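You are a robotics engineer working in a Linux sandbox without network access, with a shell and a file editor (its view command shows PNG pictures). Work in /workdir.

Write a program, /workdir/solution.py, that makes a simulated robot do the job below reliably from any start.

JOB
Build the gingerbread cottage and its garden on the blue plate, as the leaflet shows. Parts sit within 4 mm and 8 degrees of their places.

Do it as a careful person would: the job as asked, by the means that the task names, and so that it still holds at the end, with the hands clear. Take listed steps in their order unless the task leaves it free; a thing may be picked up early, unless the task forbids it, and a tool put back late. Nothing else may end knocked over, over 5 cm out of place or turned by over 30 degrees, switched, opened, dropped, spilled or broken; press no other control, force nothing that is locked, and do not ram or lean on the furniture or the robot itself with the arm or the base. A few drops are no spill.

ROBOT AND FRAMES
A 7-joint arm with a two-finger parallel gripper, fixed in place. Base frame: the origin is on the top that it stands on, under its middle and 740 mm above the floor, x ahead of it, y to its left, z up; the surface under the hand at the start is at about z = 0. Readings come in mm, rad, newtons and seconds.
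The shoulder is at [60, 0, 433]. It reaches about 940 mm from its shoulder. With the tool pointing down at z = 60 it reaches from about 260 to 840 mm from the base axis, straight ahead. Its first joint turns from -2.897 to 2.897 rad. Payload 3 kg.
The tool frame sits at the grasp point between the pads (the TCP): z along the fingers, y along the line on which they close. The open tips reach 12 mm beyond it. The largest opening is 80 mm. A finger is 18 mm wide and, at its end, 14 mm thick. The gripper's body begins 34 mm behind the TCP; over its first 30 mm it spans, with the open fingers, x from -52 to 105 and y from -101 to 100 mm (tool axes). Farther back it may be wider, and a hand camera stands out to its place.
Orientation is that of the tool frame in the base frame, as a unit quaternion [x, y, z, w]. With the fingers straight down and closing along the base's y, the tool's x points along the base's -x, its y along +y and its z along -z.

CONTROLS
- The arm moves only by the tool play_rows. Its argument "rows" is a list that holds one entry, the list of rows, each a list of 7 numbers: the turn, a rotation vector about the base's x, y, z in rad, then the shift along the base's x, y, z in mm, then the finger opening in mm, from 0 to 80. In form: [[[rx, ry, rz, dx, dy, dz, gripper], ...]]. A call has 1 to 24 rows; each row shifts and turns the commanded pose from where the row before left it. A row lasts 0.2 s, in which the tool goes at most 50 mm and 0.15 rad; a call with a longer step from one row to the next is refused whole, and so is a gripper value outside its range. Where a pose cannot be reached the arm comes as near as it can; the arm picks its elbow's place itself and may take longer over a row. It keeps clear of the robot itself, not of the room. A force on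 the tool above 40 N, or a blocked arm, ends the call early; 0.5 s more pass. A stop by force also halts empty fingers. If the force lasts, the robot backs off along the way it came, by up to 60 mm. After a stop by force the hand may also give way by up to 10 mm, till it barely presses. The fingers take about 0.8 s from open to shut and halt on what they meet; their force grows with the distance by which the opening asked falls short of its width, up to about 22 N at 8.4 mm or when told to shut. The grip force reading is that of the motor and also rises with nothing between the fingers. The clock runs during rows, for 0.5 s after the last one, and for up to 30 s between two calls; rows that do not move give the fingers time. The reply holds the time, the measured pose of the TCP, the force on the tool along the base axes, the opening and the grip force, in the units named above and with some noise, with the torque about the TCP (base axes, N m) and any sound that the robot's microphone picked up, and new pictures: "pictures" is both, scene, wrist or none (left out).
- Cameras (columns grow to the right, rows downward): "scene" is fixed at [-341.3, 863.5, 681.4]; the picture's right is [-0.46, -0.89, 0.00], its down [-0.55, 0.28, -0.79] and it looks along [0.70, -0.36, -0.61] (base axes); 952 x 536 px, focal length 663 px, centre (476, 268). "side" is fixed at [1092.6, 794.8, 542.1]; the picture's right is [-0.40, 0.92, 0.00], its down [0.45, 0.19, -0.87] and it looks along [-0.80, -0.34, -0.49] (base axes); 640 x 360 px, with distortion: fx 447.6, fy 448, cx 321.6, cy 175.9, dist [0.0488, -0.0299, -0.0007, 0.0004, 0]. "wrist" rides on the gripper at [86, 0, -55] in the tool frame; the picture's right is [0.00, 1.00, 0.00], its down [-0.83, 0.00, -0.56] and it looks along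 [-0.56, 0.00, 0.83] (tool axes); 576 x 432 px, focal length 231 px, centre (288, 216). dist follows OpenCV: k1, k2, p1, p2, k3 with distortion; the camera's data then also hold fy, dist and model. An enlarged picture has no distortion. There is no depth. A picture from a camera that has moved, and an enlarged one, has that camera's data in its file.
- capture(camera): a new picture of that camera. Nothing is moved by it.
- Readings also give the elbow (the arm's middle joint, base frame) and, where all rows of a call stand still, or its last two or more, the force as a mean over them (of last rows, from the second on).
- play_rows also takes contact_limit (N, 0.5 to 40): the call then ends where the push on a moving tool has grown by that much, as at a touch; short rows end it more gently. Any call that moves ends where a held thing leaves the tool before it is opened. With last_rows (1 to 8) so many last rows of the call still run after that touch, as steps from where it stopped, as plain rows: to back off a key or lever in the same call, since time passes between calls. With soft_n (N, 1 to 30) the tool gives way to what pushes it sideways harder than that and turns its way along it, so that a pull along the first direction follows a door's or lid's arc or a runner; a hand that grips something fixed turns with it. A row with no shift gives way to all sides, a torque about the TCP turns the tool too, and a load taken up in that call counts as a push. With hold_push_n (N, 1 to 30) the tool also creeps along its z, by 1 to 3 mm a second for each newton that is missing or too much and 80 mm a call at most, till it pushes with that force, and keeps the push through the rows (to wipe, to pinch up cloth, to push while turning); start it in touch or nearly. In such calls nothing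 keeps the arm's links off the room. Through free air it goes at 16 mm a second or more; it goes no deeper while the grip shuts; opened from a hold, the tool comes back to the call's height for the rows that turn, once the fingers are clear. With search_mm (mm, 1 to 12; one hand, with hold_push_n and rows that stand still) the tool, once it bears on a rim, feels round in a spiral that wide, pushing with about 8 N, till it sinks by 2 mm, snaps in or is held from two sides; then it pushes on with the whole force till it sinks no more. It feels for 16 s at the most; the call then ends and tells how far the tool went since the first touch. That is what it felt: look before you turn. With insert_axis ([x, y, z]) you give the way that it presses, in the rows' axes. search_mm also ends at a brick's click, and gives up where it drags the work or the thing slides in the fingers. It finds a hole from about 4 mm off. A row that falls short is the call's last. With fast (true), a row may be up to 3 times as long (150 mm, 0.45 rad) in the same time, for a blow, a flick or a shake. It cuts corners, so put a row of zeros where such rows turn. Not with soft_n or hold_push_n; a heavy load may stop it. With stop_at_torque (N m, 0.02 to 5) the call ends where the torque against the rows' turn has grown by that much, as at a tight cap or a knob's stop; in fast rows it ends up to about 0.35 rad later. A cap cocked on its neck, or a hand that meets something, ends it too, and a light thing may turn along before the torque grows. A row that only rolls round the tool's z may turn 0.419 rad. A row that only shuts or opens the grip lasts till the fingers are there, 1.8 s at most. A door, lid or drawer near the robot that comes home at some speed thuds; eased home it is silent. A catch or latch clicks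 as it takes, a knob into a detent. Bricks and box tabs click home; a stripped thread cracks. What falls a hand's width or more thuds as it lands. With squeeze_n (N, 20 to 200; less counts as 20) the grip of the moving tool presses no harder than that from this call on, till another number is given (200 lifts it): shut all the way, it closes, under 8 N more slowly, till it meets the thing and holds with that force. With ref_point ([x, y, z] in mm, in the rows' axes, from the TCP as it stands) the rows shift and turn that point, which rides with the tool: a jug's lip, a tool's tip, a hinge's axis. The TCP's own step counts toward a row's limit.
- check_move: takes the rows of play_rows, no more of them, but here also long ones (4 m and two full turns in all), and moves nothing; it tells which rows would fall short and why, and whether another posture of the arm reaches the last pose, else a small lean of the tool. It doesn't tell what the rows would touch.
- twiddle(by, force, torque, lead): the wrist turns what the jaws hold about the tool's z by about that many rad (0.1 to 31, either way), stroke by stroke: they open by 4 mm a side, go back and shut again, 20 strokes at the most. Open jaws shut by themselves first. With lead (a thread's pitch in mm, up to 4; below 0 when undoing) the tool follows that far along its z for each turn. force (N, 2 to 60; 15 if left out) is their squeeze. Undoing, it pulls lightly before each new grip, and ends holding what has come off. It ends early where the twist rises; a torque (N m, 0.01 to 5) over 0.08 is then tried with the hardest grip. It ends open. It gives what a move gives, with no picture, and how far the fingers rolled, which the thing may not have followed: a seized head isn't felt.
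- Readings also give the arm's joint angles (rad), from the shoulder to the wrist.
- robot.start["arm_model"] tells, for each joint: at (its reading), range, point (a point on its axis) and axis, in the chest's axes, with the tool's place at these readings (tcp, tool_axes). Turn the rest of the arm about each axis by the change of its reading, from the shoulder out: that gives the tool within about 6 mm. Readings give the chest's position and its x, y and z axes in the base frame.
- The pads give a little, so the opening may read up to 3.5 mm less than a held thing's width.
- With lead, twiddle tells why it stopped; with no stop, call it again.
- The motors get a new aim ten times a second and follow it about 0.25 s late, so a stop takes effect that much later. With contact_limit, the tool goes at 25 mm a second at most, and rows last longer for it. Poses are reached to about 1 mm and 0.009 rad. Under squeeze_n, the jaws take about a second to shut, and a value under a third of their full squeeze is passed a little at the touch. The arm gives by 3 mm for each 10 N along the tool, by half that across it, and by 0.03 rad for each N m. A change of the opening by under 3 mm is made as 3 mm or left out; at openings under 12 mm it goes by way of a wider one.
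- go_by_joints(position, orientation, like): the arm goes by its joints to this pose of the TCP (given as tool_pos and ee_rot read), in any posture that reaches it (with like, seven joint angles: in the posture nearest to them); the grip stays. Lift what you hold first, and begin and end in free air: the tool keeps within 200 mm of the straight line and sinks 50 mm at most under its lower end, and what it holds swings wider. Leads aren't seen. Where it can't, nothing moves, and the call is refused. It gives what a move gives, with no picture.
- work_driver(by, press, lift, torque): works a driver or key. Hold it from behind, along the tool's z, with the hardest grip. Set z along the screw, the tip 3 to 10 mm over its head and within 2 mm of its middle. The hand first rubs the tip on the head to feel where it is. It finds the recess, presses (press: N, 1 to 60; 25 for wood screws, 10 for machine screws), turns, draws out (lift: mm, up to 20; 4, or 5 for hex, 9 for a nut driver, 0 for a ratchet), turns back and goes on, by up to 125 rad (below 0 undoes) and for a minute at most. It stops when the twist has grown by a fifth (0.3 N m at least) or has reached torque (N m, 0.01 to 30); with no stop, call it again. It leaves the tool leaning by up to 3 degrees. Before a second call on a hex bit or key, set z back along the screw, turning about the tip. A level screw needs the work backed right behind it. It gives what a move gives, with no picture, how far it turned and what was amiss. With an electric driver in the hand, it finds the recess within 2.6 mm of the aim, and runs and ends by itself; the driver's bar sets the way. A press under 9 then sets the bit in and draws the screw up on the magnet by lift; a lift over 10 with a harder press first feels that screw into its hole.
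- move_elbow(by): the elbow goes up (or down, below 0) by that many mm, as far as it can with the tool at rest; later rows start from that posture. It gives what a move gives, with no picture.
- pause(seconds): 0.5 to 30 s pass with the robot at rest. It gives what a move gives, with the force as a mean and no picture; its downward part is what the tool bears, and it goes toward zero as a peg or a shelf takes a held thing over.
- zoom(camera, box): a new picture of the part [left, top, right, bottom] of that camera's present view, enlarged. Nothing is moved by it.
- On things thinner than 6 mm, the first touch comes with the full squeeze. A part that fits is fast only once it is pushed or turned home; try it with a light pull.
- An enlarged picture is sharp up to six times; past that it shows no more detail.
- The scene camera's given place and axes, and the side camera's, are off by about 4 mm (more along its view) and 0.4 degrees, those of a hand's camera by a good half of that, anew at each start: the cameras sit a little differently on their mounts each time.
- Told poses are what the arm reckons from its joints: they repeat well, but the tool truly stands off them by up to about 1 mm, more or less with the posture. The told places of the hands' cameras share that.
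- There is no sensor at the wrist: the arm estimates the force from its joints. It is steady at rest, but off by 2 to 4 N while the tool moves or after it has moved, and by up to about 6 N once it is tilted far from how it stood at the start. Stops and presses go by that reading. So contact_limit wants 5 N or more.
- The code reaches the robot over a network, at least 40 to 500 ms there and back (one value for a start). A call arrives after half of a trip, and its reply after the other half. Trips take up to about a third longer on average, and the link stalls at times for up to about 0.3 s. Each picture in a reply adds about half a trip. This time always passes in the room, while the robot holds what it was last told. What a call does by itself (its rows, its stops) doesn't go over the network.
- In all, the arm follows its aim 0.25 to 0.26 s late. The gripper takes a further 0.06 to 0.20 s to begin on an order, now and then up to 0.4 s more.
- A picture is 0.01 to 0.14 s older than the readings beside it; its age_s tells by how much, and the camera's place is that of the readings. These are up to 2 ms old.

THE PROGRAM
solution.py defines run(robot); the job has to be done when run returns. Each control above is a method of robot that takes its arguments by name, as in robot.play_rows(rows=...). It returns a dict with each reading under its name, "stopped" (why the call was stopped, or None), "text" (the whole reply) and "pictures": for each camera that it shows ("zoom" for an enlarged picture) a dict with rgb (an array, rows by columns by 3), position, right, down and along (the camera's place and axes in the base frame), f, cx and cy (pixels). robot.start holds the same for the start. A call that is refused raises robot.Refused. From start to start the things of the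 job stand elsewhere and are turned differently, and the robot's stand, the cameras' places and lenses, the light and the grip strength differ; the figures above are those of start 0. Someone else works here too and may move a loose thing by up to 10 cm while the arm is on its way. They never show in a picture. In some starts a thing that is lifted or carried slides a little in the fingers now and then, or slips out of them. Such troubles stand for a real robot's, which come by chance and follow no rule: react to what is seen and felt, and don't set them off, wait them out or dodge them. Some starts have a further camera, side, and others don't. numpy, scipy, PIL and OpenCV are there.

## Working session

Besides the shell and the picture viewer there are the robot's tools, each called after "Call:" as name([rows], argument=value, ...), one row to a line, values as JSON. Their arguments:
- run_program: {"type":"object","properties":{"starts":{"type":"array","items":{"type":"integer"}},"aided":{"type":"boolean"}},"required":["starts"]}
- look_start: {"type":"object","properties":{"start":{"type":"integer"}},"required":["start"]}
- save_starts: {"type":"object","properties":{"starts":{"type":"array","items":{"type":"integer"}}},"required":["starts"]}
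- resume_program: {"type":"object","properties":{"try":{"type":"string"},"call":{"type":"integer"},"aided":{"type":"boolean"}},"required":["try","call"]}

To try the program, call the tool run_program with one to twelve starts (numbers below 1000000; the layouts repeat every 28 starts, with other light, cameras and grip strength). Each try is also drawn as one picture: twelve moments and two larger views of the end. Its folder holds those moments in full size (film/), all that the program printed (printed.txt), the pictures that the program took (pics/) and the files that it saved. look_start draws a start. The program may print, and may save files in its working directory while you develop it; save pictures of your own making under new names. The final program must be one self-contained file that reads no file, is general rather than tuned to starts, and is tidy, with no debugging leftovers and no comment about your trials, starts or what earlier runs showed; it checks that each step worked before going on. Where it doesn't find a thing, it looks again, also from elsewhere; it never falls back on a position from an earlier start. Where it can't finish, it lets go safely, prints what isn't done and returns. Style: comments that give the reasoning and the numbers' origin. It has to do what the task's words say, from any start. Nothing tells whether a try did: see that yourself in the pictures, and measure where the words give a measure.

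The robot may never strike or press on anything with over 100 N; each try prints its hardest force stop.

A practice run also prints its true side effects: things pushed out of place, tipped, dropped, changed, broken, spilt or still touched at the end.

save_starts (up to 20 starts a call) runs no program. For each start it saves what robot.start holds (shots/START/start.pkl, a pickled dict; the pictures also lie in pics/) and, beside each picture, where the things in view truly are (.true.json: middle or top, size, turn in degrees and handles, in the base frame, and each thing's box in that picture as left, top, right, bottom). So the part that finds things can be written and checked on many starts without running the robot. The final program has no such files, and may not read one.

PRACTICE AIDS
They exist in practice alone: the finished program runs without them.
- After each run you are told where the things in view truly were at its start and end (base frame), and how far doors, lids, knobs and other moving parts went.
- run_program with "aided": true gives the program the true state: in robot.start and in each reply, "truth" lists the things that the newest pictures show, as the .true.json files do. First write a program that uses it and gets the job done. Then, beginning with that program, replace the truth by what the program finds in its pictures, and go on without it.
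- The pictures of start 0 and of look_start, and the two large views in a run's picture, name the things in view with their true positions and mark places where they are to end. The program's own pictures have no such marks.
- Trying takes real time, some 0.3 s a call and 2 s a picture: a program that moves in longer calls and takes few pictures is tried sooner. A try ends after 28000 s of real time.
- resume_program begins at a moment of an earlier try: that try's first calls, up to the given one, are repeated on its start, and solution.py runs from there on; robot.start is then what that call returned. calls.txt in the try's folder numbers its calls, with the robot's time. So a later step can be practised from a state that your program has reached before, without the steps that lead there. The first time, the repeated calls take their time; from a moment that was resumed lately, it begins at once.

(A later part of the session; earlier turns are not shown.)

```bash
cd /workdir; cat src/p3*.py src/p5*.py
```

```text
# ---------------------------------------------------------------------------------------------
# The arm and its cameras.

DOWN = frame(np.diag([-1.0, 1.0, -1.0]))  # fingers down, closing along the base's y
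# The wrist camera in the tool frame as built; how it sits today is calibrated at the start.
MOUNT = frame(turn("y", -34.19)[:3, :3] @ turn("z", 90)[:3, :3], (85.7, 0, -55.4))
# From the arm's model: the wrist joint lies 207 behind the TCP and 88 beside the tool's axis,
# and can be 200 to 719 from the shoulder. The last joint turns 164 degrees off its middle.
WRIST_BACK, WRIST_ASIDE, FULL_FOLD, FULL_STRETCH, FULL_ROLL = 207, 88, 200, 719, 164
UPPER_ARM, FOREARM = 327, 393


def yaw_and_lean(pose):
    """Splits the tool's orientation into a yaw and, in the yawed axes, a lean off the vertical."""
    axis = np.cross((0, 0, -1), pose[:3, 2])
    lean = unit(axis) * np.degrees(np.arccos(np.clip(-pose[2, 2], -1, 1)))
    yaw = heading(Rotation.from_rotvec(-lean, degrees=True).apply(pose[:3, 1])) - 90
    return yaw, apply(turn("z", -yaw), lean)


def sweep(start, end, parts, laps=0):
    """Poses at these parts of a straight line. An upright load stays upright on the way."""
    (yaw_a, lean_a), (yaw_b, lean_b) = yaw_and_lean(start), yaw_and_lean(end)
    spin = wrap(yaw_b - yaw_a) + 360 * laps
    return [shift(*(start[:3, 3] + (end[:3, 3] - start[:3, 3]) * part))
            @ turn("z", yaw_a + spin * part)
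            @ untwist(np.r_[0, 0, 0, lean_a + (lean_b - lean_a) * part]) @ DOWN for part in parts]


def row(start, end, opening):
    spin = Rotation.from_matrix(end[:3, :3] @ start[:3, :3].T).as_rotvec()
    return [float(v) for v in (*spin, *(end[:3, 3] - start[:3, 3]), opening)]


def camera_pose(picture):
    axes = np.array([picture["right"], picture["down"], picture["along"]]).T
    return frame(Rotation.from_matrix(axes).as_matrix(), picture["position"])


def viewpoint(target, yaw, height, slant=0.3, lean=0):
    """The tool pose that has the camera this high over target, set back by slant times that."""
    pose = turn("z", yaw) @ DOWN @ turn("y", lean)
    camera = target + height * (np.array([0, 0, 1]) + slant * apply(turn("z", yaw), (-1, 0, 0)))
    pose[:3, 3] = camera - pose[:3, :3] @ MOUNT[:3, 3]
    return pose


def pointing(start, end):
    """A pose at start with its z toward end."""
    return frame(Rotation.align_vectors([end - start], [(0, 0, 1)])[0].as_matrix(), start)


class Arm:
    def __init__(self, robot):
        self.robot, self.heard_crash = robot, False
        self.note(robot.start)
        self.opening = 80.0
        self.aim = None  # the commanded pose, while the arm stands well short of it
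        self.lenses = robot.start["pictures"]
        self.shoulder = np.add(robot.start["chest position"], robot.start["arm_model"]["point"][1])
        # Spreads are the task's figures for how far the cameras sit off their told places.
        self.mount = Pose(MOUNT, (2, 2, 3, 0.3, 0.3, 0.3))
        self.scene = Pose(camera_pose(self.lenses["scene"]), (4, 4, 8, 0.4, 0.4, 0.4))
        # The wrist camera's told place has a constant offset in the base frame.
        told = camera_pose(self.lenses["wrist"]) @ inv(MOUNT)
        self.told_offset = told[:3, 3] - self.pose[:3, 3]

    def note(self, reply):
        self.pose = frame(Rotation.from_quat(reply["ee_rot"]).as_matrix(), reply["tool_pos"])
        self.width, self.force = reply["width"], reply["grasp_force"]
        self.elbow, self.angles = np.array(reply["elbow"]), np.array(reply["joint angles"])
        self.stopped = reply["stopped"]
        self.heard_crash |= "crash" in reply["text"]

    def bearing(self, point):
        return heading(point - self.shoulder)

    def posture(self, pose):
        """The wrist's distance from the shoulder and the last joint's angle off its middle."""
        x, z = pose[:3, 0], pose[:3, 2]
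        line = pose[:3, 3] - WRIST_BACK * z - self.shoulder
        aside = line - (line @ z) * z
        roll = np.degrees(np.arctan2(np.cross(aside, x) @ z, -aside @ x))
        return np.hypot(line @ z, norm(aside) - WRIST_ASIDE), wrap(roll - 45)

    def wrist(self, pose, elbow):
        """The wrist joint's place: beside the tool's axis, on the elbow's side."""
        flange, z = apply(pose, (0, 0, -WRIST_BACK)), pose[:3, 2]
        return flange + WRIST_ASIDE * unit(np.cross(np.cross(z, elbow - flange), z))

    def high_elbow(self, pose):
        """The elbow's place when it is up."""
        line = self.wrist(pose, self.shoulder) - self.shoulder
        along = (line @ line + UPPER_ARM ** 2 - FOREARM ** 2) / (2 * norm(line))
        up = unit(np.cross(np.cross(line, (0, 0, 1)), line))
        return self.shoulder + along * unit(line) + np.sqrt(max(UPPER_ARM ** 2 - along ** 2, 0)) * up

    def bend(self, pose):
        """The sine of the wrist's bend; it counts less where the tool is flatter than the forearm.

        Near 0 the wrist is singular, and the arm gets by only with its elbow low.
        """
        elbow = self.high_elbow(pose)
        forearm = unit(self.wrist(pose, elbow) - elbow)
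        side = unit(np.cross(forearm, (0, 0, 1)))
        up = pose[:3, 2] @ np.cross(side, forearm)
        return np.hypot(pose[:3, 2] @ side, min(up, 0)) - max(up, 0)

    def limbs(self):
        """The arm as it stands, which may be in the scene camera's way."""
        wrist, flange = self.wrist(self.pose, self.elbow), apply(self.pose, (0, 0, -WRIST_BACK))
        return [Body(LIMB, Pose(pointing(self.shoulder, self.elbow))),
                Body(LIMB, Pose(pointing(self.elbow, wrist))),
                Body(WRIST, Pose(pointing((wrist + flange) / 2, flange)))]

    def raise_elbow(self):
        """The elbow can drift low, where the forearm nears the table and the joints' ends."""
        sag = self.high_elbow(self.pose)[2] - self.elbow[2]
        if sag > 50:
            self.note(self.robot.move_elbow(by=float(sag - 20)))

    def untwine(self, pose):
        """Goes by the joints to an upright pose, with the arm's two twisting joints at zero."""
        like = np.array(self.robot.start["joint angles"])
        like[[0, 2, 4, 6]] = np.radians(self.bearing(pose[:3, 3])), 0, 0, -np.pi / 4
        self.note(self.robot.go_by_joints(
            position=pose[:3, 3].tolist(), like=like.tolist(),
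            orientation=Rotation.from_matrix(pose[:3, :3]).as_quat().tolist()))
        self.aim = None

    def path(self, start, end, speed, pace=0.13):
        """Poses up to speed mm and pace rad apart, turning the way that the last joint allows."""
        (yaw_a, lean_a), (yaw_b, lean_b) = yaw_and_lean(start), yaw_and_lean(end)
        if norm(lean_b - lean_a) > 52 and abs(wrap(yaw_b - yaw_a)) > 20:
            # The hand turns while it is upright, or it might come in line with the forearm.
            stops = [start, shift(*start[:3, 3]) @ turn("z", yaw_a) @ DOWN,
                     shift(*end[:3, 3]) @ turn("z", yaw_b) @ DOWN, end]
            return sum((self.path(a, b, speed, pace) for a, b in zip(stops, stops[1:])), [])
        fine = np.linspace(0, 1, 17)
        rolls = np.array([self.posture(pose)[1] for pose in sweep(start, end, fine)])
        laps = 0
        if norm(twist(inv(start) @ end)[3:]) > 45:
            laps = round((rolls[-1] - rolls[0] - wrap(np.diff(rolls)).sum()) / 360)
        poses = sweep(start, end, fine, laps)
        angle = 16 * max(norm(row(a, b, 0)[:3]) for a, b in zip(poses, poses[1:]))
        count = int(max(norm(end[:3, 3] - start[:3, 3]) / speed, angle / pace)) + 1
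        steps = np.arange(1.0, count + 1)
        if count > 1 and 10 < speed <= 50:  # ease in and out
            steps = np.r_[1 / 3, steps[:-1], count - 1 / 3, count]
        return sweep(start, end, steps / count, laps)

    def rows(self, waypoints, speed, pace=0.13):
        poses = [self.pose if self.aim is None else self.aim]
        for end in waypoints:
            poses += self.path(poses[-1], end, speed, pace)
        return [row(a, b, self.opening) for a, b in zip(poses, poses[1:])]

    def play(self, rows, **options):
        """Returns why the rows were stopped, or None."""
        self.note(self.robot.play_rows(rows=[rows], **options))
        return self.stopped

    def reaches(self, *waypoints):
        """Asks the robot whether it could go through the waypoints."""
        rows = self.rows(waypoints, 400, 1.0)[:24]
        try:
            return "would fall short" not in self.robot.check_move(rows=[rows])["text"]
        except self.robot.Refused:  # the way is too long or turns too much
            return False

    def away(self, pose):
        """The way to a pose, with mm and degrees counted alike."""
        return norm(twist(inv(pose) @ self.pose))

    def move(self, *waypoints, speed=45, **options):
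        """Goes through the poses at up to speed mm a row. Returns why it stopped, or None."""
        rows, self.aim = self.rows(waypoints, speed), None
        for first in range(0, len(rows), 24):
            if self.play(rows[first:first + 24], **options):
                return self.stopped
        if self.away(waypoints[-1]) > 3:  # it may only be late
            self.play([[0.0] * 6 + [self.opening]] * 5)
        if self.away(waypoints[-1]) > 3 and not self.stopped:
            self.aim = waypoints[-1]
        return self.stopped

    def grip(self, opening, squeeze=200):
        self.opening = float(min(opening, 80))
        self.play([[0.0] * 6 + [self.opening]] * 2, squeeze_n=squeeze)

    def pinch(self, width, least):
        """Closes with a force from about least to 5 N, under the 7 N that dent soft food.

        The force is about 3 N for each mm that the jaws aim inside the part. It jumps to 20 N
        if they aim 1.5 mm inside it, or are asked for 1 mm. They move by whole mm, and by 3 at
        least. So they first stop beside the part, and a slight further order makes them take
        that least step. Under 10 mm their aim moves twice as far, so that they land on places
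        2 mm apart, which shift with each landing there. They land beside a biscuit till one of
        these places lies about 1 mm inside it.
        """
        for attempt in range(48):
            self.grip(width + 6)
            aim = width - 0.3 * (attempt // 16)
            if width < 10:
                self.grip(width - 0.3 if 0.85 < (width - 2 * self.width) % 2 < 1.7 else 9)
            else:
                self.grip(aim + 2.2 + 0.25 * (attempt % 3))
                if self.width > aim + 1.6:
                    self.grip(max(self.width - 2.1, aim - 0.4))
            if self.force > max(1.0, least * (1 - attempt / 48)):
                return

    def look(self, camera, points=None, margin=8):
        """A view that is enlarged on the points as far as they allow, or the whole picture."""
        lens, tool = self.lenses[camera], Pose(self.pose)
        chain = [tool, self.mount] if camera == "wrist" else [self.scene]
        size = np.array(lens["rgb"].shape[1::-1])
        low, high = np.zeros(2), size
        if points is not None:
            pixels, depth = View(lens, chain, tool, self.width).project(points)
            pad = margin * lens["f"] / np.median(depth)
            low, high = np.clip([pixels.min(0) - pad, pixels.max(0) + pad], 0, size)
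        half = size / 2 * np.clip(((high - low) / size).max(), 1 / 6, 1)
        middle = np.clip((low + high) / 2, half, size - half)
        corners = [int(v) for v in np.rint(np.r_[middle - half, middle + half])]
        picture = self.robot.zoom(camera=camera, box=corners)["pictures"]["zoom"]
        if camera == "wrist":
            # The camera's data are finer and fresher than the last reading of the tool's pose.
            self.pose = shift(*-self.told_offset) @ camera_pose(picture) @ inv(MOUNT)
            tool.value = tool.guess = self.pose
        return View(picture, chain, tool, self.width, self.limbs())


# ---------------------------------------------------------------------------------------------
# The leaflet's steps.

class Step:
    """A part's seat on its base, and ways there. A way ends with the entry and the release."""

    def __init__(self, kind, seat, ways, base="plate"):
        self.kind, self.seat, self.ways, self.base = kind, seat, ways, base


def lowered(kind, seat, depth=12, drop=0, base="plate"):
    """Straight down, from 5 over a slot or peg of this depth. The part may drop the last bit."""
    ways = [[shift(0, 0, z) @ seat for z in (depth + 5, end)] for end in sorted({0, drop})]
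    return Step(kind, seat, ways, base)


def wall_step(x):
    # A wall has 0.7 to spare at each gable. Turned by 25 degrees it has 2.6, so it goes turned
    # past the gables' slopes, which are 79 high there, and is squared up between them.
    seat = shift(x, HOUSE_Y, 0) @ turn("z", 90)
    stages = ((90, 25), (55, 25), (50, 0), (17, 0), (0, 0))
    return Step("wall", seat, [[shift(0, 0, z) @ seat @ turn("z", yaw) for z, yaw in stages]])


def roof_step(yaw):
    # With a panel held by its faces, the hand would hit the house at the roof's full lean. So
    # the panel is set into the eaves' stops 15 degrees steeper, which puts its inner corner
    # 8 sin 15 = 2.1 up the slope, and the opening fingers lay it down.
    slope = (shift(0, HOUSE_Y, 0) @ turn("z", yaw) @ shift(0, -EAVE[0], EAVE[1])
             @ turn("x", -ROOF_LEAN))
    releases = [slope @ shift(0, 0, up) @ turn("x", steeper) @ shift(0, -4, 0)
                for up, steeper in ((1.5, 0), (2.1, 15))]
    return Step("roof panel", slope @ shift(0, -4, 0),
                [[shift(0, 0, 15) @ release, release] for release in releases])


def door_step():
    # The roof and the ridge hang over the door's slot, so the door comes in from the front.
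    seat = shift(*DOOR_AT, 0)
    return Step("door", seat, [[shift(0, y, z) @ seat for y, z in ((-35, 20), (0, 17), (0, 0))]])


STEPS = ([lowered("gable", shift(0, y, 0)) for y in GABLE_Y]
         + [wall_step(x) for x in (-WALL_X, WALL_X)]
         + [roof_step(yaw) for yaw in (-90, 90)]
         + [lowered("ridge", shift(0, HOUSE_Y, NOTCH_Z) @ turn("z", 90))]
         + [lowered("gumdrop", shift(k * RIDGE_PEG_PITCH, 0, RIDGE_HEIGHT), 9, base="ridge")
            for k in (1, 0, -1)]
         + [lowered("chimney", shift(*CHIMNEY_AT, 0)), door_step()]
         + [lowered("tree", shift(*at, 0)) for at in TREES_AT]
         + [lowered("post", shift(*at, 0), drop=4) for at in POSTS_AT]
         + [lowered("stem", shift(*PEG_AT, 0), 32, drop=15),
            lowered("cap", shift(*PEG_AT, STEM_HEIGHT), 10)])

# A part that cannot go to its seat in one move is stood on the mat and taken anew: upright if
# that can be done, else turned by so many degrees about its y, onto a side or an end.
SIDES = {"gable": (73.3,), "wall": (90,), "ridge": (90,)}


def stances(kind):
    return [turn("y", tilt) for tilt in (0, *SIDES.get(kind, ()))]


def spins(kind):
    """The turns that leave a part looking the same."""
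    return [turn("z", yaw) for yaw in range(0, 360, PERIODS[kind] or 10)]


def flips(kind):
    """No turn, and the turn end over end for a part whose ends are alike."""
    over = shift(*2 * SHAPES[kind].middle) @ turn("x", 180)
    return [np.eye(4)] + [over] * (kind in ("roof panel", "post", "stem"))


def misfit(kind, pose):
    """How far a part at this pose is from one at the origin, in mm and in degrees."""
    middle, period = SHAPES[kind].middle, PERIODS[kind]
    tilt = np.degrees(np.arccos(np.clip(pose[2, 2], -1, 1)))
    yaw = (heading(pose[:, 0]) + period / 2) % period - period / 2 if period else 0
    return norm(apply(pose, middle) - middle), np.hypot(tilt, yaw)


# ---------------------------------------------------------------------------------------------
# The ways to hold the parts.

class Grip(NamedTuple):
    width: float
    pose: np.ndarray  # of the tool in the part's frame
    cost: float


def grips(width, pads, leans, yaws=(0,), cost=0.0):
    """Grips from above a frame that has the pads' middle, where their grooves cross, as origin.

    The fingers close along its yawed y and lean about that; a positive lean raises the camera.
    """
    return [Grip(width, pads @ turn("z", yaw) @ DOWN @ turn("y", lean) @ shift(0, 0, -3),
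                 cost + abs(lean) / 40) for yaw in yaws for lean in leans]


def lying(width, x, z, thickness=8, slant=0):
    """Grips on a part that lies on its face or side; the fingers close along its slanted x.

    The finger tips stay 1.5 over the ground, and the hand leans as far as it can down there,
    so that it can still keep off the ground when the part stands.
    """
    pads = shift(x, min(0, thickness / 2 - 11.8), z) @ turn("y", slant) @ turn("x", 90)
    return grips(width, pads, (0, -24, 36), (90, 270), cost=3)


# The first grips of each kind take it as deep as the hand has room, so that it may slide a bit.
GRIPS = {
    "gable": (grips(8, shift(0, 0, 78), (0, 20, -20))
              + grips(8, shift(31, 0, 72), [36], cost=2)
              + grips(8, shift(31, 0, 72), [-36], [180], cost=2)
              + lying(7.4, 69.8, 70.4, slant=40) + lying(7.4, -69.8, 70.4, slant=-40)),  # stops
    "wall": (grips(8, shift(0, 0, 52), [-10]) + grips(8, shift(0, 0, 59), (0, -20, 20), cost=1)
             + grips(8, shift(27, 0, 55), [45], cost=2)
             + grips(8, shift(27, 0, 55), [-45], [180], cost=2)
             + lying(65.8, 0, 33, slant=90)),
    "roof panel": (grips(8, shift(0, 0, 46), (0, 20, -20))
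                   + grips(8, shift(0, 0, 52), (0, 20, -20), cost=1) + lying(58, 0, 29, slant=90)),
    "ridge": (grips(12, shift(0, 0, 23), [0]) + grips(12, shift(0, 0, 13), (-24, 36), cost=3)
              + lying(20, 18, 10, 18, slant=90) + lying(20, -18, 10, 18, slant=90)),
    "gumdrop": grips(17.1, shift(0, 0, 11), [0]) + lying(17.1, 0, 8, 18),
    "chimney": grips(19.45, shift(0, 0, 103), (0, 20, -20)) + lying(19.45, 0, 75, 22),
    "door": grips(30, shift(0, 3.5, 37), (46, 50, 55), [90]) + lying(30, 0, 37),
    "tree": grips(8.2, shift(0, 0, 59), (0, -20, 20)) + lying(36, 0, 43) + lying(24, 0, 63),
    "post": grips(12, shift(0, 0, 33), (-15, 45, -45)) + lying(12, 0, 35, 12),
    "stem": grips(19.45, shift(0, 0, 12.5), (35, 45)) + lying(19.45, 0, 17, 20),
    "cap": grips(35.1, shift(0, 0, 12), (0, -15, 35, 45)) + lying(35.1, 0, 8, 36),
}
HEAVY = ("gable", "wall", "roof panel", "chimney")  # by their faces, these creep in under 2.5 N
HOVER = 60    # this far back from a grasp, the wrist camera has the part in its middle
RETREAT = 45  # this far back, the fingers are clear of the deepest grip
HOME_HEIGHT = 260  # at this height the arm clears the finished house however the hand leans


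def wide(grip):
    """The opening with which the fingers go down beside a part."""
    return min(80, grip.width + 14)


def slack(kind, grip):
    """The opening with which the fingers let a part go."""
    return min(80, grip.width + {"roof panel": 16, "ridge": 6, "chimney": 12}.get(kind, 8))


def swing(start, end):
    """A small cost for the turn between two tool poses: all else being equal, short is better."""
    return abs(wrap(heading(start[:, 1]) - heading(end[:, 1]))) / 300


class Room:
    """The things that the arm and its load have to keep clear of."""

    def __init__(self, arm, bodies, floor):
        self.arm, self.floor, self.points = arm, floor, cloud(bodies)
        self.tree, self.relief = KDTree(self.points[::10]), Relief(bodies, floor, 16)

    def forearm_gap(self, tool, droop=0):
        """The forearm is taken as balls of radius 60. Toward the wrist it bends 70 to a side."""
        elbow = self.arm.high_elbow(tool) + droop
        wrist, flange = self.arm.wrist(tool, elbow), apply(tool, (0, 0, -WRIST_BACK))
        aside = 70 * unit(np.cross(wrist - flange, tool[:3, 2]))
        spine = np.vstack([flange, *(np.linspace(elbow, wrist + k * aside, 8) for k in (-1, 0, 1))])
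        return min(self.tree.query(spine)[0].min(), spine[:, 2].min() - self.floor) - 60

    def gap(self, tool, opening):
        """The least gap between the arm and the things or the floor, counted up to 8."""
        tips = apply(tool, box((-5, 5), (-opening / 2 - 14, opening / 2 + 14), [12]))
        gap = min(8, self.forearm_gap(tool), apply(tool, HAND.corners)[:, 2].min() - self.floor,
                  tips[:, 2].min() - self.floor + 3)  # a tip may all but touch the mat
        if gap < 0:
            return gap
        local = apply(inv(tool), self.points[(np.abs(self.points - tool[:3, 3]) < 220).all(1)])
        body = local[(local[:, 2] < -27) & (np.abs(local[:, :2]) < 116).all(1)]
        local[:, 1] = np.abs(local[:, 1]) - opening / 2
        finger = local[(np.abs(local - (0, 13, -12)) < (19, 21, 33)).all(1)]
        return min(HAND.distances(body).min(initial=gap), FINGER.distances(finger).min(initial=gap))

    def cost(self, tools, opening):
        """Rates tool poses: about 1 where a margin gets thin, and infinite where it is gone."""
        lean = np.degrees(np.arccos(np.clip(min(-tool[2, 2] for tool in tools), 0, 1)))
        if lean > 75:
            return np.inf
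        postures = np.abs([self.arm.posture(tool) for tool in tools])
        fold, (stretch, roll) = postures[:, 0].min(), postures.max(0)
        if fold < FULL_FOLD or stretch > FULL_STRETCH - 1 or roll > FULL_ROLL - 8:
            return np.inf
        gap = 8
        for tool in tools:
            gap = min(gap, self.gap(tool, opening))
            if gap < -1:  # the measurements' own error
                return np.inf
        singular = np.exp((0.3 - self.arm.bend(tools[0])) / 0.15)
        return (((8 - gap) / 5) ** 4 + (lean / 42) ** 4 * (1 + singular)
                + np.exp((stretch - FULL_STRETCH + 20) / 20) + np.exp((FULL_FOLD + 40 - fold) / 25)
                + np.exp((roll - FULL_ROLL + 25) / 12))

    def grasps(self, part, grip):
        """Pairs of a cost and a tool pose in the part's frame, for taking it with this grip."""
        grasps = [flip @ spin @ grip.pose for flip in flips(part.kind) for spin in spins(part.kind)]
        rated = [(self.cost([part.pose @ grasp @ shift(0, 0, -back) for back in (0, 25, HOVER)],
                            wide(grip)), grasp) for grasp in grasps]
        return [pair for pair in rated if pair[0] < np.inf]

    def routes(self, step, base, grasp, opening):
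        """Pairs of a cost and a way on the base, for a part that has the tool at this grasp."""
        rated = []
        for (number, way), spin in itertools.product(enumerate(step.ways), spins(step.kind)):
            route = [pose @ spin for pose in way]
            tools = [base @ pose @ grasp for pose in (*route[::-1], shift(0, 0, 30) @ route[0])]
            rated.append((self.cost(tools, opening) + number, route))
        return [pair for pair in rated if pair[0] < np.inf]

    def over(self, tools, load):
        """The poses, raised till the arm and the load's points pass 30 over all that is near."""
        points = np.vstack([HAND.edge[::4], box((-9, 9), np.linspace(-55, 55, 8), [12]), load])
        needed = []
        for tool in tools:
            placed = apply(tool, points)
            height = tool[2, 3] + max(0, 30 + (self.relief.under(placed) - placed[:, 2]).max())
            while height < HOME_HEIGHT and self.forearm_gap(at_height(tool, height)) < 30:
                height += 10
            needed.append(height)
        # The way rises early, sinks late, and has no dips.
        needed = maximum_filter1d(needed, 3)
        heights = np.minimum(np.maximum.accumulate(needed), np.maximum.accumulate(needed[::-1])[::-1])
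        return [at_height(tool, height) for tool, height in zip(tools, heights)]
```

```bash
cd /workdir; cat src/p4*.py
```

```text
# ---------------------------------------------------------------------------------------------
# Finding: a great many poses are rated by colours and edges, and the best few are measured.

# Hue in degrees, saturation and value, as ranges that hold in light and in shade.
COLOURS = {
    "blue": ((180, 280), (0.05, 0.6), (0.4, 1)),
    "white": ((-180, 180), (0, 0.35), (0.45, 1)),
    "cream": ((-180, 180), (0, 0.4), (0.45, 1)),
    "wood": ((24, 58), (0.2, 0.7), (0.4, 1)),
    "ginger": ((12, 31), (0.62, 1), (0.15, 0.97)),
    "window": ((-180, 180), (0, 1), (0.15, 1)),
    "brown": ((3, 28), (0.45, 1), (0.1, 0.62)),
    "fudge": ((14, 36), (0.25, 0.85), (0.45, 1)),
    "orange": ((16, 55), (0.58, 1), (0.5, 1)),
    "red": ((-12, 12), (0.4, 1), (0.3, 1)),
    "pink": ((-50, 0), (0.08, 0.7), (0.25, 1)),
    "green": ((65, 150), (0.25, 1), (0.15, 1)),
}
# Turned by this many degrees, a standing thing looks the same.
PERIODS = {"plate": 360, "rack": 180, "gable": 180, "roof panel": 180, "wall": 180, "chimney": 90,
           "ridge": 180, "tree": 180, "door": 180, "cap": 0, "stem": 0, "gumdrop": 0, "post": 0}
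BISCUITS = ("gable", "roof panel", "wall", "tree", "door")
EDGE_POINTS, SKIN_POINTS = 32, 12  # with which a pose is rated in each view


def spread_over(alike, count):
    """So many indices, with a larger share for the items that few others are like."""
    weights = np.cumsum(alike.sum(1).clip(1) ** -0.7)
    return np.searchsorted(weights, (np.arange(count) + 0.5) / count * weights[-1])


@functools.lru_cache(maxsize=None)
def aspect(shape, azimuth, elevation):
    """Some edge points, their neighbours along the edges and skin points seen from this side.

    Short edges and small patches get more than their share: they fix a long thing's ends.
    """
    eye = shape.middle + apply(turn("z", azimuth) @ turn("y", -elevation), (600, 0, 0))
    edges = np.flatnonzero(shape.lines(eye) == 1)
    skin = np.flatnonzero((shape.normal * unit(eye - shape.skin)).sum(1) > 0.2)
    edges, skin = (some[::len(some) // 300 + 1] for some in (edges, skin))
    edges = edges[~shape.hides(shape.edge[edges], eye)]
    skin = skin[~shape.hides(shape.skin[skin], eye)]
    across = unit(np.cross(shape.tangent[edges], eye - shape.middle))
    edges = edges[spread_over(np.abs(across @ across.T) > 0.9, EDGE_POINTS)]
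    skin = skin[spread_over(shape.skin_colour[skin] == shape.skin_colour[skin, None], SKIN_POINTS)]
    points = [shape.edge[edges], shape.edge[edges] + shape.tangent[edges], shape.skin[skin]]
    return (np.vstack(points).astype(np.float32),
            [list(COLOURS).index(colour) for colour in shape.skin_colour[skin]])


class Clues:
    """A view's maps of colours, of edges, and of the depth of the things known to be in it."""

    def __init__(self, view):
        self.view, self.back = view, inv(product(view.camera))
        hsv = cv2.cvtColor(view.rgb / 255, cv2.COLOR_RGB2HSV)
        self.likeness = np.ones((len(COLOURS), *hsv.shape[:2]), np.float32)
        for likeness, ranges in zip(self.likeness, COLOURS.values()):
            for channel, ((low, high), fade) in enumerate(zip(ranges, (8, 0.12, 0.1))):
                off = hsv[..., channel] - (low + high) / 2
                off = np.abs(off if channel else wrap(off)) - (high - low) / 2
                likeness *= np.clip(1 - off / fade, 0, 1)
        # An edge is a vector at twice its angle. Blurred, clutter cancels and lines remain.
        dx, dy = (cv2.Sobel(view.rgb, cv2.CV_32F, *order) / 4 for order in ((1, 0), (0, 1)))
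        power = (dx * dx + dy * dy).sum(2) + 1e-3
        contrast = power / (view.rgb.max(2) / 128 + 0.15)
        self.strength = contrast / (contrast + 25 ** 2)
        self.edges = (np.dstack([(dy * dy - dx * dx).sum(2), -2 * (dx * dy).sum(2)])
                      * (self.strength / power)[..., None])
        self.cover = np.full(hsv.shape[:2], np.inf, np.float32)
        for body in view.hand:
            self.block(body)

    def block(self, body, discount=0):
        """Enters a body's depth, less 1 mm and 1 px wider, so that it is not found once more.

        Where it shows its own colour, that may also count less for things in front of it.
        """
        view, shape = self.view, body.shape
        faces = np.split(shape.planes @ inv(self.back @ body.pose), shape.starts[1:])
        for colour, solid, planes in zip(shape.colours, shape.solids, faces):
            pixels, depth = view.project(apply(body.pose, solid))
            low, high = np.clip([pixels.min(0) - 2, pixels.max(0) + 3], 0, view.size).astype(int)
            planes = planes[planes[:, 3] > 0]  # a ray enters at the last plane that faces it
            if depth.min() > 1 and (high > low).all() and len(planes):
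                mask = np.zeros((high - low)[::-1], np.uint8)
                cv2.fillConvexPoly(mask, cv2.convexHull((pixels - low).astype(np.int32)), 1)
                spots = cv2.dilate(mask, None).T.nonzero() + low[:, None]
                rays = np.c_[(spots.T - view.centre) / view.f, np.ones(spots.shape[1])]
                entry = (planes[:, 3] / np.maximum(-rays @ planes[:, :3].T, 1e-6)).max(1)
                x, y = spots
                self.cover[y, x] = np.minimum(self.cover[y, x], entry.clip(0, depth.max()) - 1)
                if discount and colour in COLOURS and colour not in ("blue", "wood"):  # not boards
                    own = self.likeness[list(COLOURS).index(colour), y, x]
                    self.likeness[:, y, x] *= 1 - discount * own

    def blurred(self, image, millimetres, depths):
        spread = millimetres * self.view.f / max(np.median(depths), 50)
        return cv2.GaussianBlur(image, (0, 0), np.clip(spread, 0.5, 12))

    def locate(self, local):
        """For points in the camera's frame: their pixels, those as indices, and if they show."""
        depth = np.maximum(local[..., 2], 1)
        pixels = local[..., :2] * (self.view.f / depth)[..., None] + np.float32(self.view.centre)
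        column, line = (np.clip(pixels[..., k], 0, self.view.size[k] - 1) for k in (0, 1))
        index = line.astype(np.int32), column.astype(np.int32)
        shown = (column == pixels[..., 0]) & (line == pixels[..., 1]) & (depth < self.cover[index])
        return pixels, index, shown


def agreement(edges, directions):
    """From -1 to 1, how clearly the edges found in a picture run in these directions."""
    dx, dy = directions[..., 0], directions[..., 1]
    return ((edges[..., 0] * (dx * dx - dy * dy) + edges[..., 1] * 2 * dx * dy)
            / (dx * dx + dy * dy + 1e-6))


def orientations(period, step=15):
    """Rotations about this far apart, of which none looks like another."""
    angles = [(azimuth, tilt, spin) for tilt in np.arange(0, 181, step)
              for azimuth in np.arange(0, 360, step / (np.sin(np.radians(tilt)) + 1e-9))
              for spin in np.arange(0, max(period, 1), step)]
    return Rotation.from_euler("ZYZ", angles, degrees=True).as_matrix()


def search_step(kind):
    return np.clip(SHAPES[kind].radius / 15, 3, 10)


def grid(centre, half_size, step):
    """Places on the level of a pose, over a rectangle about it."""
    points = np.mgrid[-half_size[0]:half_size[0]:step, -half_size[1]:half_size[1]:step, :1]
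    return apply(centre, points.reshape(3, -1).T)


def cloud(bodies):
    return np.vstack([apply(body.pose, np.vstack([body.shape.edge, body.shape.skin[::2]]))
                      for body in bodies])


class Relief:
    """A map of the height of the bodies, each widened by a margin, out to 1200 from the base."""

    CELL, CELLS = 4, 600

    def __init__(self, bodies, floor, margin):
        points, size = cloud(bodies), 2 * round(margin / self.CELL) + 1
        heights = np.full((self.CELLS, self.CELLS), floor, np.float32)
        np.maximum.at(heights, self.cells(points), points[:, 2])
        self.heights = cv2.dilate(heights, cv2.getStructuringElement(cv2.MORPH_ELLIPSE, (size, size)))

    def cells(self, points):
        return tuple((points[:, :2] / self.CELL + self.CELLS / 2).clip(0, self.CELLS - 1).astype(int).T)

    def under(self, points):
        return self.heights[self.cells(points)]


class Survey:
    """Searches a set of views for things among those that are known."""

    def __init__(self, views, floor, known):
        self.views, self.floor, self.known = views, floor, []
        self.clues = [Clues(view) for view in views]
        self.random = np.random.default_rng(0)
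        for body in known:
            self.add(body)

    def add(self, body):
        self.known.append(body)
        for clues in self.clues:
            clues.block(body, 0.7)

    def ground(self, places):
        """The height of the mat, or of the plate or a rack where that lies on it."""
        heights = np.full(len(places), self.floor, float)
        for body in self.known:
            if body.shape in (PLATE, RACK):
                board = body.shape.solids[0]
                inside = (np.abs(apply(inv(body.pose), places)) < board.max(0))[:, :2].all(1)
                heights[inside] += np.ptp(board[:, 2])
        return heights

    def promise(self, shape, cores):
        """Inside a thing there are its colours, with edges nearby. Rates sets of such points."""
        shares = np.float32([np.mean(shape.skin_colour == colour) for colour in COLOURS])
        thickness = np.ptp(shape.corners[:, :2], axis=0).min()
        total, count = np.zeros(len(cores)), np.full(len(cores), cores.shape[1] / 6)
        for clues in self.clues:
            local = apply(clues.back, cores)
            _, index, shown = clues.locate(local)
            if shown.any():
                depths = local[shown][:, 2]
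                colour = sum(np.minimum(clues.blurred(likeness, 2 + thickness / 6, depths), share)
                             for likeness, share in zip(clues.likeness, shares) if share)
                edges = np.minimum(clues.blurred(clues.strength, 2 + shape.radius / 5, depths), 0.15)
                total += (np.sqrt(colour * edges)[index] * shown).sum(1)
                count += shown.sum(1)
        return total / count

    def rate(self, shape, poses, blur):
        """The poses' agreement with the views: in edges within blur mm, and in colours."""
        sums = np.zeros((4, len(poses)))
        for clues in self.clues:
            local = (clues.back @ poses).astype(np.float32)
            middles = local[:, :3, :3] @ np.float32(shape.middle) + local[:, :3, 3]
            near = (np.abs(clues.locate(middles)[0] - clues.view.size / 2) < clues.view.size * 0.6).all(1)
            if not near.any():
                continue
            turns, places = local[near, :3, :3], local[near, None, :3, 3]
            eye = unit(-(places @ turns)[:, 0] - shape.middle)
            sides = np.degrees([np.arctan2(eye[:, 1], eye[:, 0]), np.arcsin(eye[:, 2].clip(-1, 1))])
            sides, which = np.unique(np.round((1, 1j) @ sides / 12) * 12, return_inverse=True)
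            points, colours = map(np.array, zip(*[aspect(shape, s.real, s.imag) for s in sides]))
            pixels, index, shown = clues.locate(points[which] @ turns.transpose(0, 2, 1) + places)
            edge, skin = np.s_[:, :EDGE_POINTS], np.s_[:, -SKIN_POINTS:]
            blurred = clues.blurred(clues.edges, blur, middles[near, 2])
            along = agreement(blurred[index[0][edge], index[1][edge]],
                              pixels[:, EDGE_POINTS:-SKIN_POINTS] - pixels[edge])
            likeness = clues.likeness[colours[which], index[0][skin], index[1][skin]]
            sums[:, near] += [(along * shown[edge]).sum(1), shown[edge].sum(1),
                              (likeness * shown[skin]).sum(1), shown[skin].sum(1)]
        # Half a view's worth of misses is added, so that little evidence rates low.
        return sums[0] / (sums[1] + EDGE_POINTS / 2), sums[2] / (sums[3] + SKIN_POINTS / 2)

    def refine(self, shape, frames, tail, size, count):
        """Breeds the best few out of trial frames that lie about size (six numbers) apart.

        The shape's pose is a frame times the tail.
        """
        step, size = max(size[:3]), np.array(size)
        extent = np.ptp(shape.corners, axis=0) * (bool(size[5]), bool(size[5]), 1)
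        marks = tail @ np.c_[shape.middle + np.diag(extent / 2), np.ones(3)].T
        brood = 4 * np.count_nonzero(size) ** 2 + 4
        for keep, part in ((12, 1), (4, 0.6), (2, 0.4), (1, 0.2), (1, 0)):
            edges, colours = np.hstack([self.rate(shape, some @ tail, max(0.6 * step * part, 0.8))
                                        for some in np.array_split(frames, len(frames) // 50000 + 1)])
            frames, best = frames[np.argsort(-edges * colours)[:20000]], []
            traits = np.c_[(frames @ marks).reshape(-1, 12), (frames @ tail)[:, :3, 2] * step]
            while len(frames) and len(best) < keep * count:
                best.append(frames[0])
                apart = np.abs(traits - traits[0]).max(1) > 1.6 * step
                frames, traits = frames[apart], traits[apart]
            changes = self.random.standard_t(2, (len(best) * brood, 6)) * size * part * 0.4
            changes[::brood] = 0
            frames = np.repeat(best, brood, 0) @ untwist(changes)
        return best

    def standing(self, kind, places, lift, count):
        """Likely poses of things that stand at these places, lift over the ground."""
        shape, period = SHAPES[kind], PERIODS[kind]
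        low, high = shape.corners[:, 2].min(), shape.corners[:, 2].max()
        places = np.c_[places[:, :2], self.ground(places) + lift - low]
        cores = places[:, None] + np.outer(low + (high - low) * np.array([0.4, 0.65, 0.9]), (0, 0, 1))
        yaws = np.array([turn("z", yaw)[:3, :3] for yaw in np.arange(0, max(period, 1), 7.5)])
        places = places[np.argsort(-self.promise(shape, cores))[:48000 // len(yaws)]]
        frames = frame(np.tile(yaws, (len(places), 1, 1)), np.repeat(places, len(yaws), 0))
        step = search_step(kind)
        return self.refine(shape, frames, np.eye(4), (step, step, 0, 0, 0, min(period, 7.5)), count)

    def fallen(self, kind, places, count):
        """Likely poses of things that lie or lean anyhow, on the ground or on what is known."""
        shape, step, turns = SHAPES[kind], search_step(kind), orientations(PERIODS[kind])
        tops = Relief(self.known, self.floor, shape.radius).under(places)
        middles = np.vstack([np.c_[places[:, :2], np.full(len(places), z)][z < tops + shape.radius]
                             for z in np.arange(self.floor + 4, self.floor + TALLEST + 20, step)])
        middles = middles[np.argsort(-self.promise(shape, middles[:, None]))[:1500]]
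        # A thing's lowest corner is neither in the floor nor in the air.
        feet = middles[:, 2:] + (turns[:, 2] @ (shape.corners - shape.middle).T).min(1)
        tops = Relief(self.known, self.floor, shape.radius / 2).under(middles)[:, None]
        where, how = np.nonzero((feet > self.floor - step) & (feet < tops + step))
        frames, tail = frame(turns[how[:250000]], middles[where[:250000]]), shift(*-shape.middle)
        size = (step, step, step, 12, 12, min(PERIODS[kind], 12))
        return [best @ tail for best in self.refine(shape, frames, tail, size, count)]

    def fits_in(self, part):
        """Whether the part stays out of the table, 8 under the mat's top, and of all known things."""
        inside = (part.shape.skin - 2 * part.shape.normal)[::len(part.shape.skin) // 300 + 1]
        return (apply(part.pose, part.shape.corners)[:, 2].min() > self.floor - 10
                and all((body.shape.distances(apply(inv(body.pose) @ part.pose, inside)).min(1)
                         < 0).mean() < 0.05 for body in self.known))

    def merit(self, part, match):
        """How well a measured part agrees with the views, or 0 where it is mistaken."""
        (edges,), (colours,) = self.rate(part.shape, part.pose[None], 0.8)
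        return match * edges * colours if match > 0.5 and edges > 0.22 and colours > 0.4 else 0

    def examine(self, kind, pose, tilt=0):
        """Measures a proposal, which may also tilt by some degrees. Returns merit and part."""
        part = Part(kind, Pose(pose, (3, 3, 0.5 + tilt, tilt, tilt, min(PERIODS[kind], 3))))
        sights = [(view, part) for view in self.views]
        others = [body for body in self.known if norm((body.pose - pose)[:3, 3]) > 8]
        if kind == "rack":  # a fit can catch on the wrong edges of its many rails
            hunt(sights, part.chain[0], 10, others)
        match = adjust(sights, part.chain, (2.5, 2, 1.5, 1.2, 1), others)
        return self.merit(part, match), part

    def find(self, kind, count, centre, half_size, anyhow=False):
        """Up to count things of this kind that were not known yet: standing, or anyhow."""
        # A biscuit may stand in a rack or on the mat, so it is first sought half way between.
        lift = RACK_THICKNESS / 2 * (kind in BISCUITS)
        places = grid(centre, half_size, search_step(kind))
        rated = [self.examine(kind, shift(0, 0, z) @ pose)
                 for pose in self.standing(kind, places, lift, count + 3) for z in {-lift, lift}]
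        if anyhow:  # with its greater freedom, such a fit has to be clearly the better one
            fits = [self.examine(kind, pose, 4) for pose in self.fallen(kind, places, count + 5)]
            rated += [(0.9 * merit, part) for merit, part in fits]
        found = []
        for merit, part in sorted(rated, key=lambda pair: -pair[0]):
            if merit > 0 and len(found) < count and self.fits_in(part):
                found.append(part)
                self.add(part)
        if 0 < len(found) < count:  # the others may have been half hidden by these
            found += self.find(kind, count - len(found), centre, half_size, anyhow)
        return found

    def settle(self, part):
        """The part, refitted at the right height if it stands in or beside a rack."""
        rise = self.ground(part.pose[None, :3, 3])[0] - part.pose[2, 3]
        if part.kind in BISCUITS and part.pose[2, 2] > 0.999 and 2 < abs(rise) < RACK_THICKNESS + 2:
            return self.examine(part.kind, shift(0, 0, rise) @ part.pose)[1]
        return part


def sifter(views, part, blockers):
    """A function that rates many poses near the part's present one by its edges and colours."""
    shape, sights = part.shape, []
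    for view in views:
        clues, eye = Clues(view), apply(inv(part.pose), view.eye)
        for body in blockers:
            clues.block(body)
        edges = np.flatnonzero(shape.lines(eye))
        edges = edges[~shape.hides(shape.edge[edges], eye)]
        edges = edges[spread_over(shape.direction[edges] == shape.direction[edges, None], 100)]
        skin = np.flatnonzero((shape.normal * unit(eye - shape.skin)).sum(1) > 0.2)
        skin = skin[::len(skin) // 30 + 1]
        points = [shape.edge[edges], shape.edge[edges] + shape.tangent[edges], shape.skin[skin]]
        colours = [list(COLOURS).index(colour) for colour in shape.skin_colour[skin]]
        blurred = clues.blurred(clues.edges, 0.7 + view.slack.spread[0] / 2, norm(eye))
        sights.append((clues, np.float32(np.vstack(points)), colours, blurred))

    def rate(poses):
        scores = np.zeros(len(poses))
        for clues, points, colours, blurred in sights:
            local = (clues.back @ poses).astype(np.float32)
            pixels, (lines, columns), shown = clues.locate(
                points @ local[:, :3, :3].transpose(0, 2, 1) + local[:, None, :3, 3])
            along = agreement(blurred[lines[:, :100], columns[:, :100]],
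                              pixels[:, 100:200] - pixels[:, :100])
            unlike = 1 - clues.likeness[colours, lines[:, 200:], columns[:, 200:]]
            scores += (((np.sqrt(along.clip(0)) - 0.2) * shown[:, :100]).mean(1)
                       - (unlike * shown[:, 200:]).mean(1) / 2)
        return scores

    return rate


DBG=[]
def measure(views, part, link, reach, blockers, inertia=0):
    """Measures one link of a part's chain. Returns the share of the part's edges that match.

    Unless they match very well, the link's whole reach (six numbers) is searched for a pose
    that is clearly better. With inertia, even a nearby pose has to score that much higher.
    """
    sights, blockers = [(view, part) for view in views], [b for b in blockers if b is not part]
    links, first, spread = [link] + [view.slack for view in views], link.value, link.spread
    place = part.chain.index(link)
    head, tail = product(part.chain[:place]) @ first, product(part.chain[place + 1:])

    def fit(start, freedom=1):
        """Returns a score, which is about 20 for a large part in full view, and the results."""
        link.value = start
        link.loosen(*spread * freedom)
        for view in views:
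            view.slack.value = view.slack.guess
        match = adjust(sights, links, blockers=blockers)
        weights, hits = tally(outlines(sights, blockers))
        return weights @ (hits - 0.3), match, [each.value for each in links]

    best = fit(first)
    if inertia:
        still = fit(first, 0.01); DBG[:]=[still[:2],best[:2],twist(inv(first)@best[2][0])]
        best = best if best[0] > still[0] + inertia else still
    if best[1] < 0.85:
        rate, random = sifter(views, part, blockers), np.random.default_rng(0)
        trials = random.uniform(-1, 1, (10000, 6)) * reach
        for size in (0.06, 0):
            trials = trials[np.argsort(-rate(head @ untwist(trials) @ tail))[:200]]
            trials = np.repeat(trials, 15, 0) + random.normal(0, size, (3000, 6)) * reach
        rivals = []
        while len(trials) and len(rivals) < 4:
            rivals.append(fit(first @ untwist(trials[0])))
            trials = trials[(np.abs(trials - trials[0]) > (3, 3, 3, 5, 5, 5)).any(1)]
        rival = max(rivals, key=lambda result: result[0]); DBG.extend([rival[:2],twist(inv(first)@rival[2][0])])
        best = rival if rival[0] > max(best[0], 0) + 6 and rival[1] > 0.72 else best
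    link.spread = spread
    for each, value in zip(links, best[2]):
        each.value = value
    return best[1]
```

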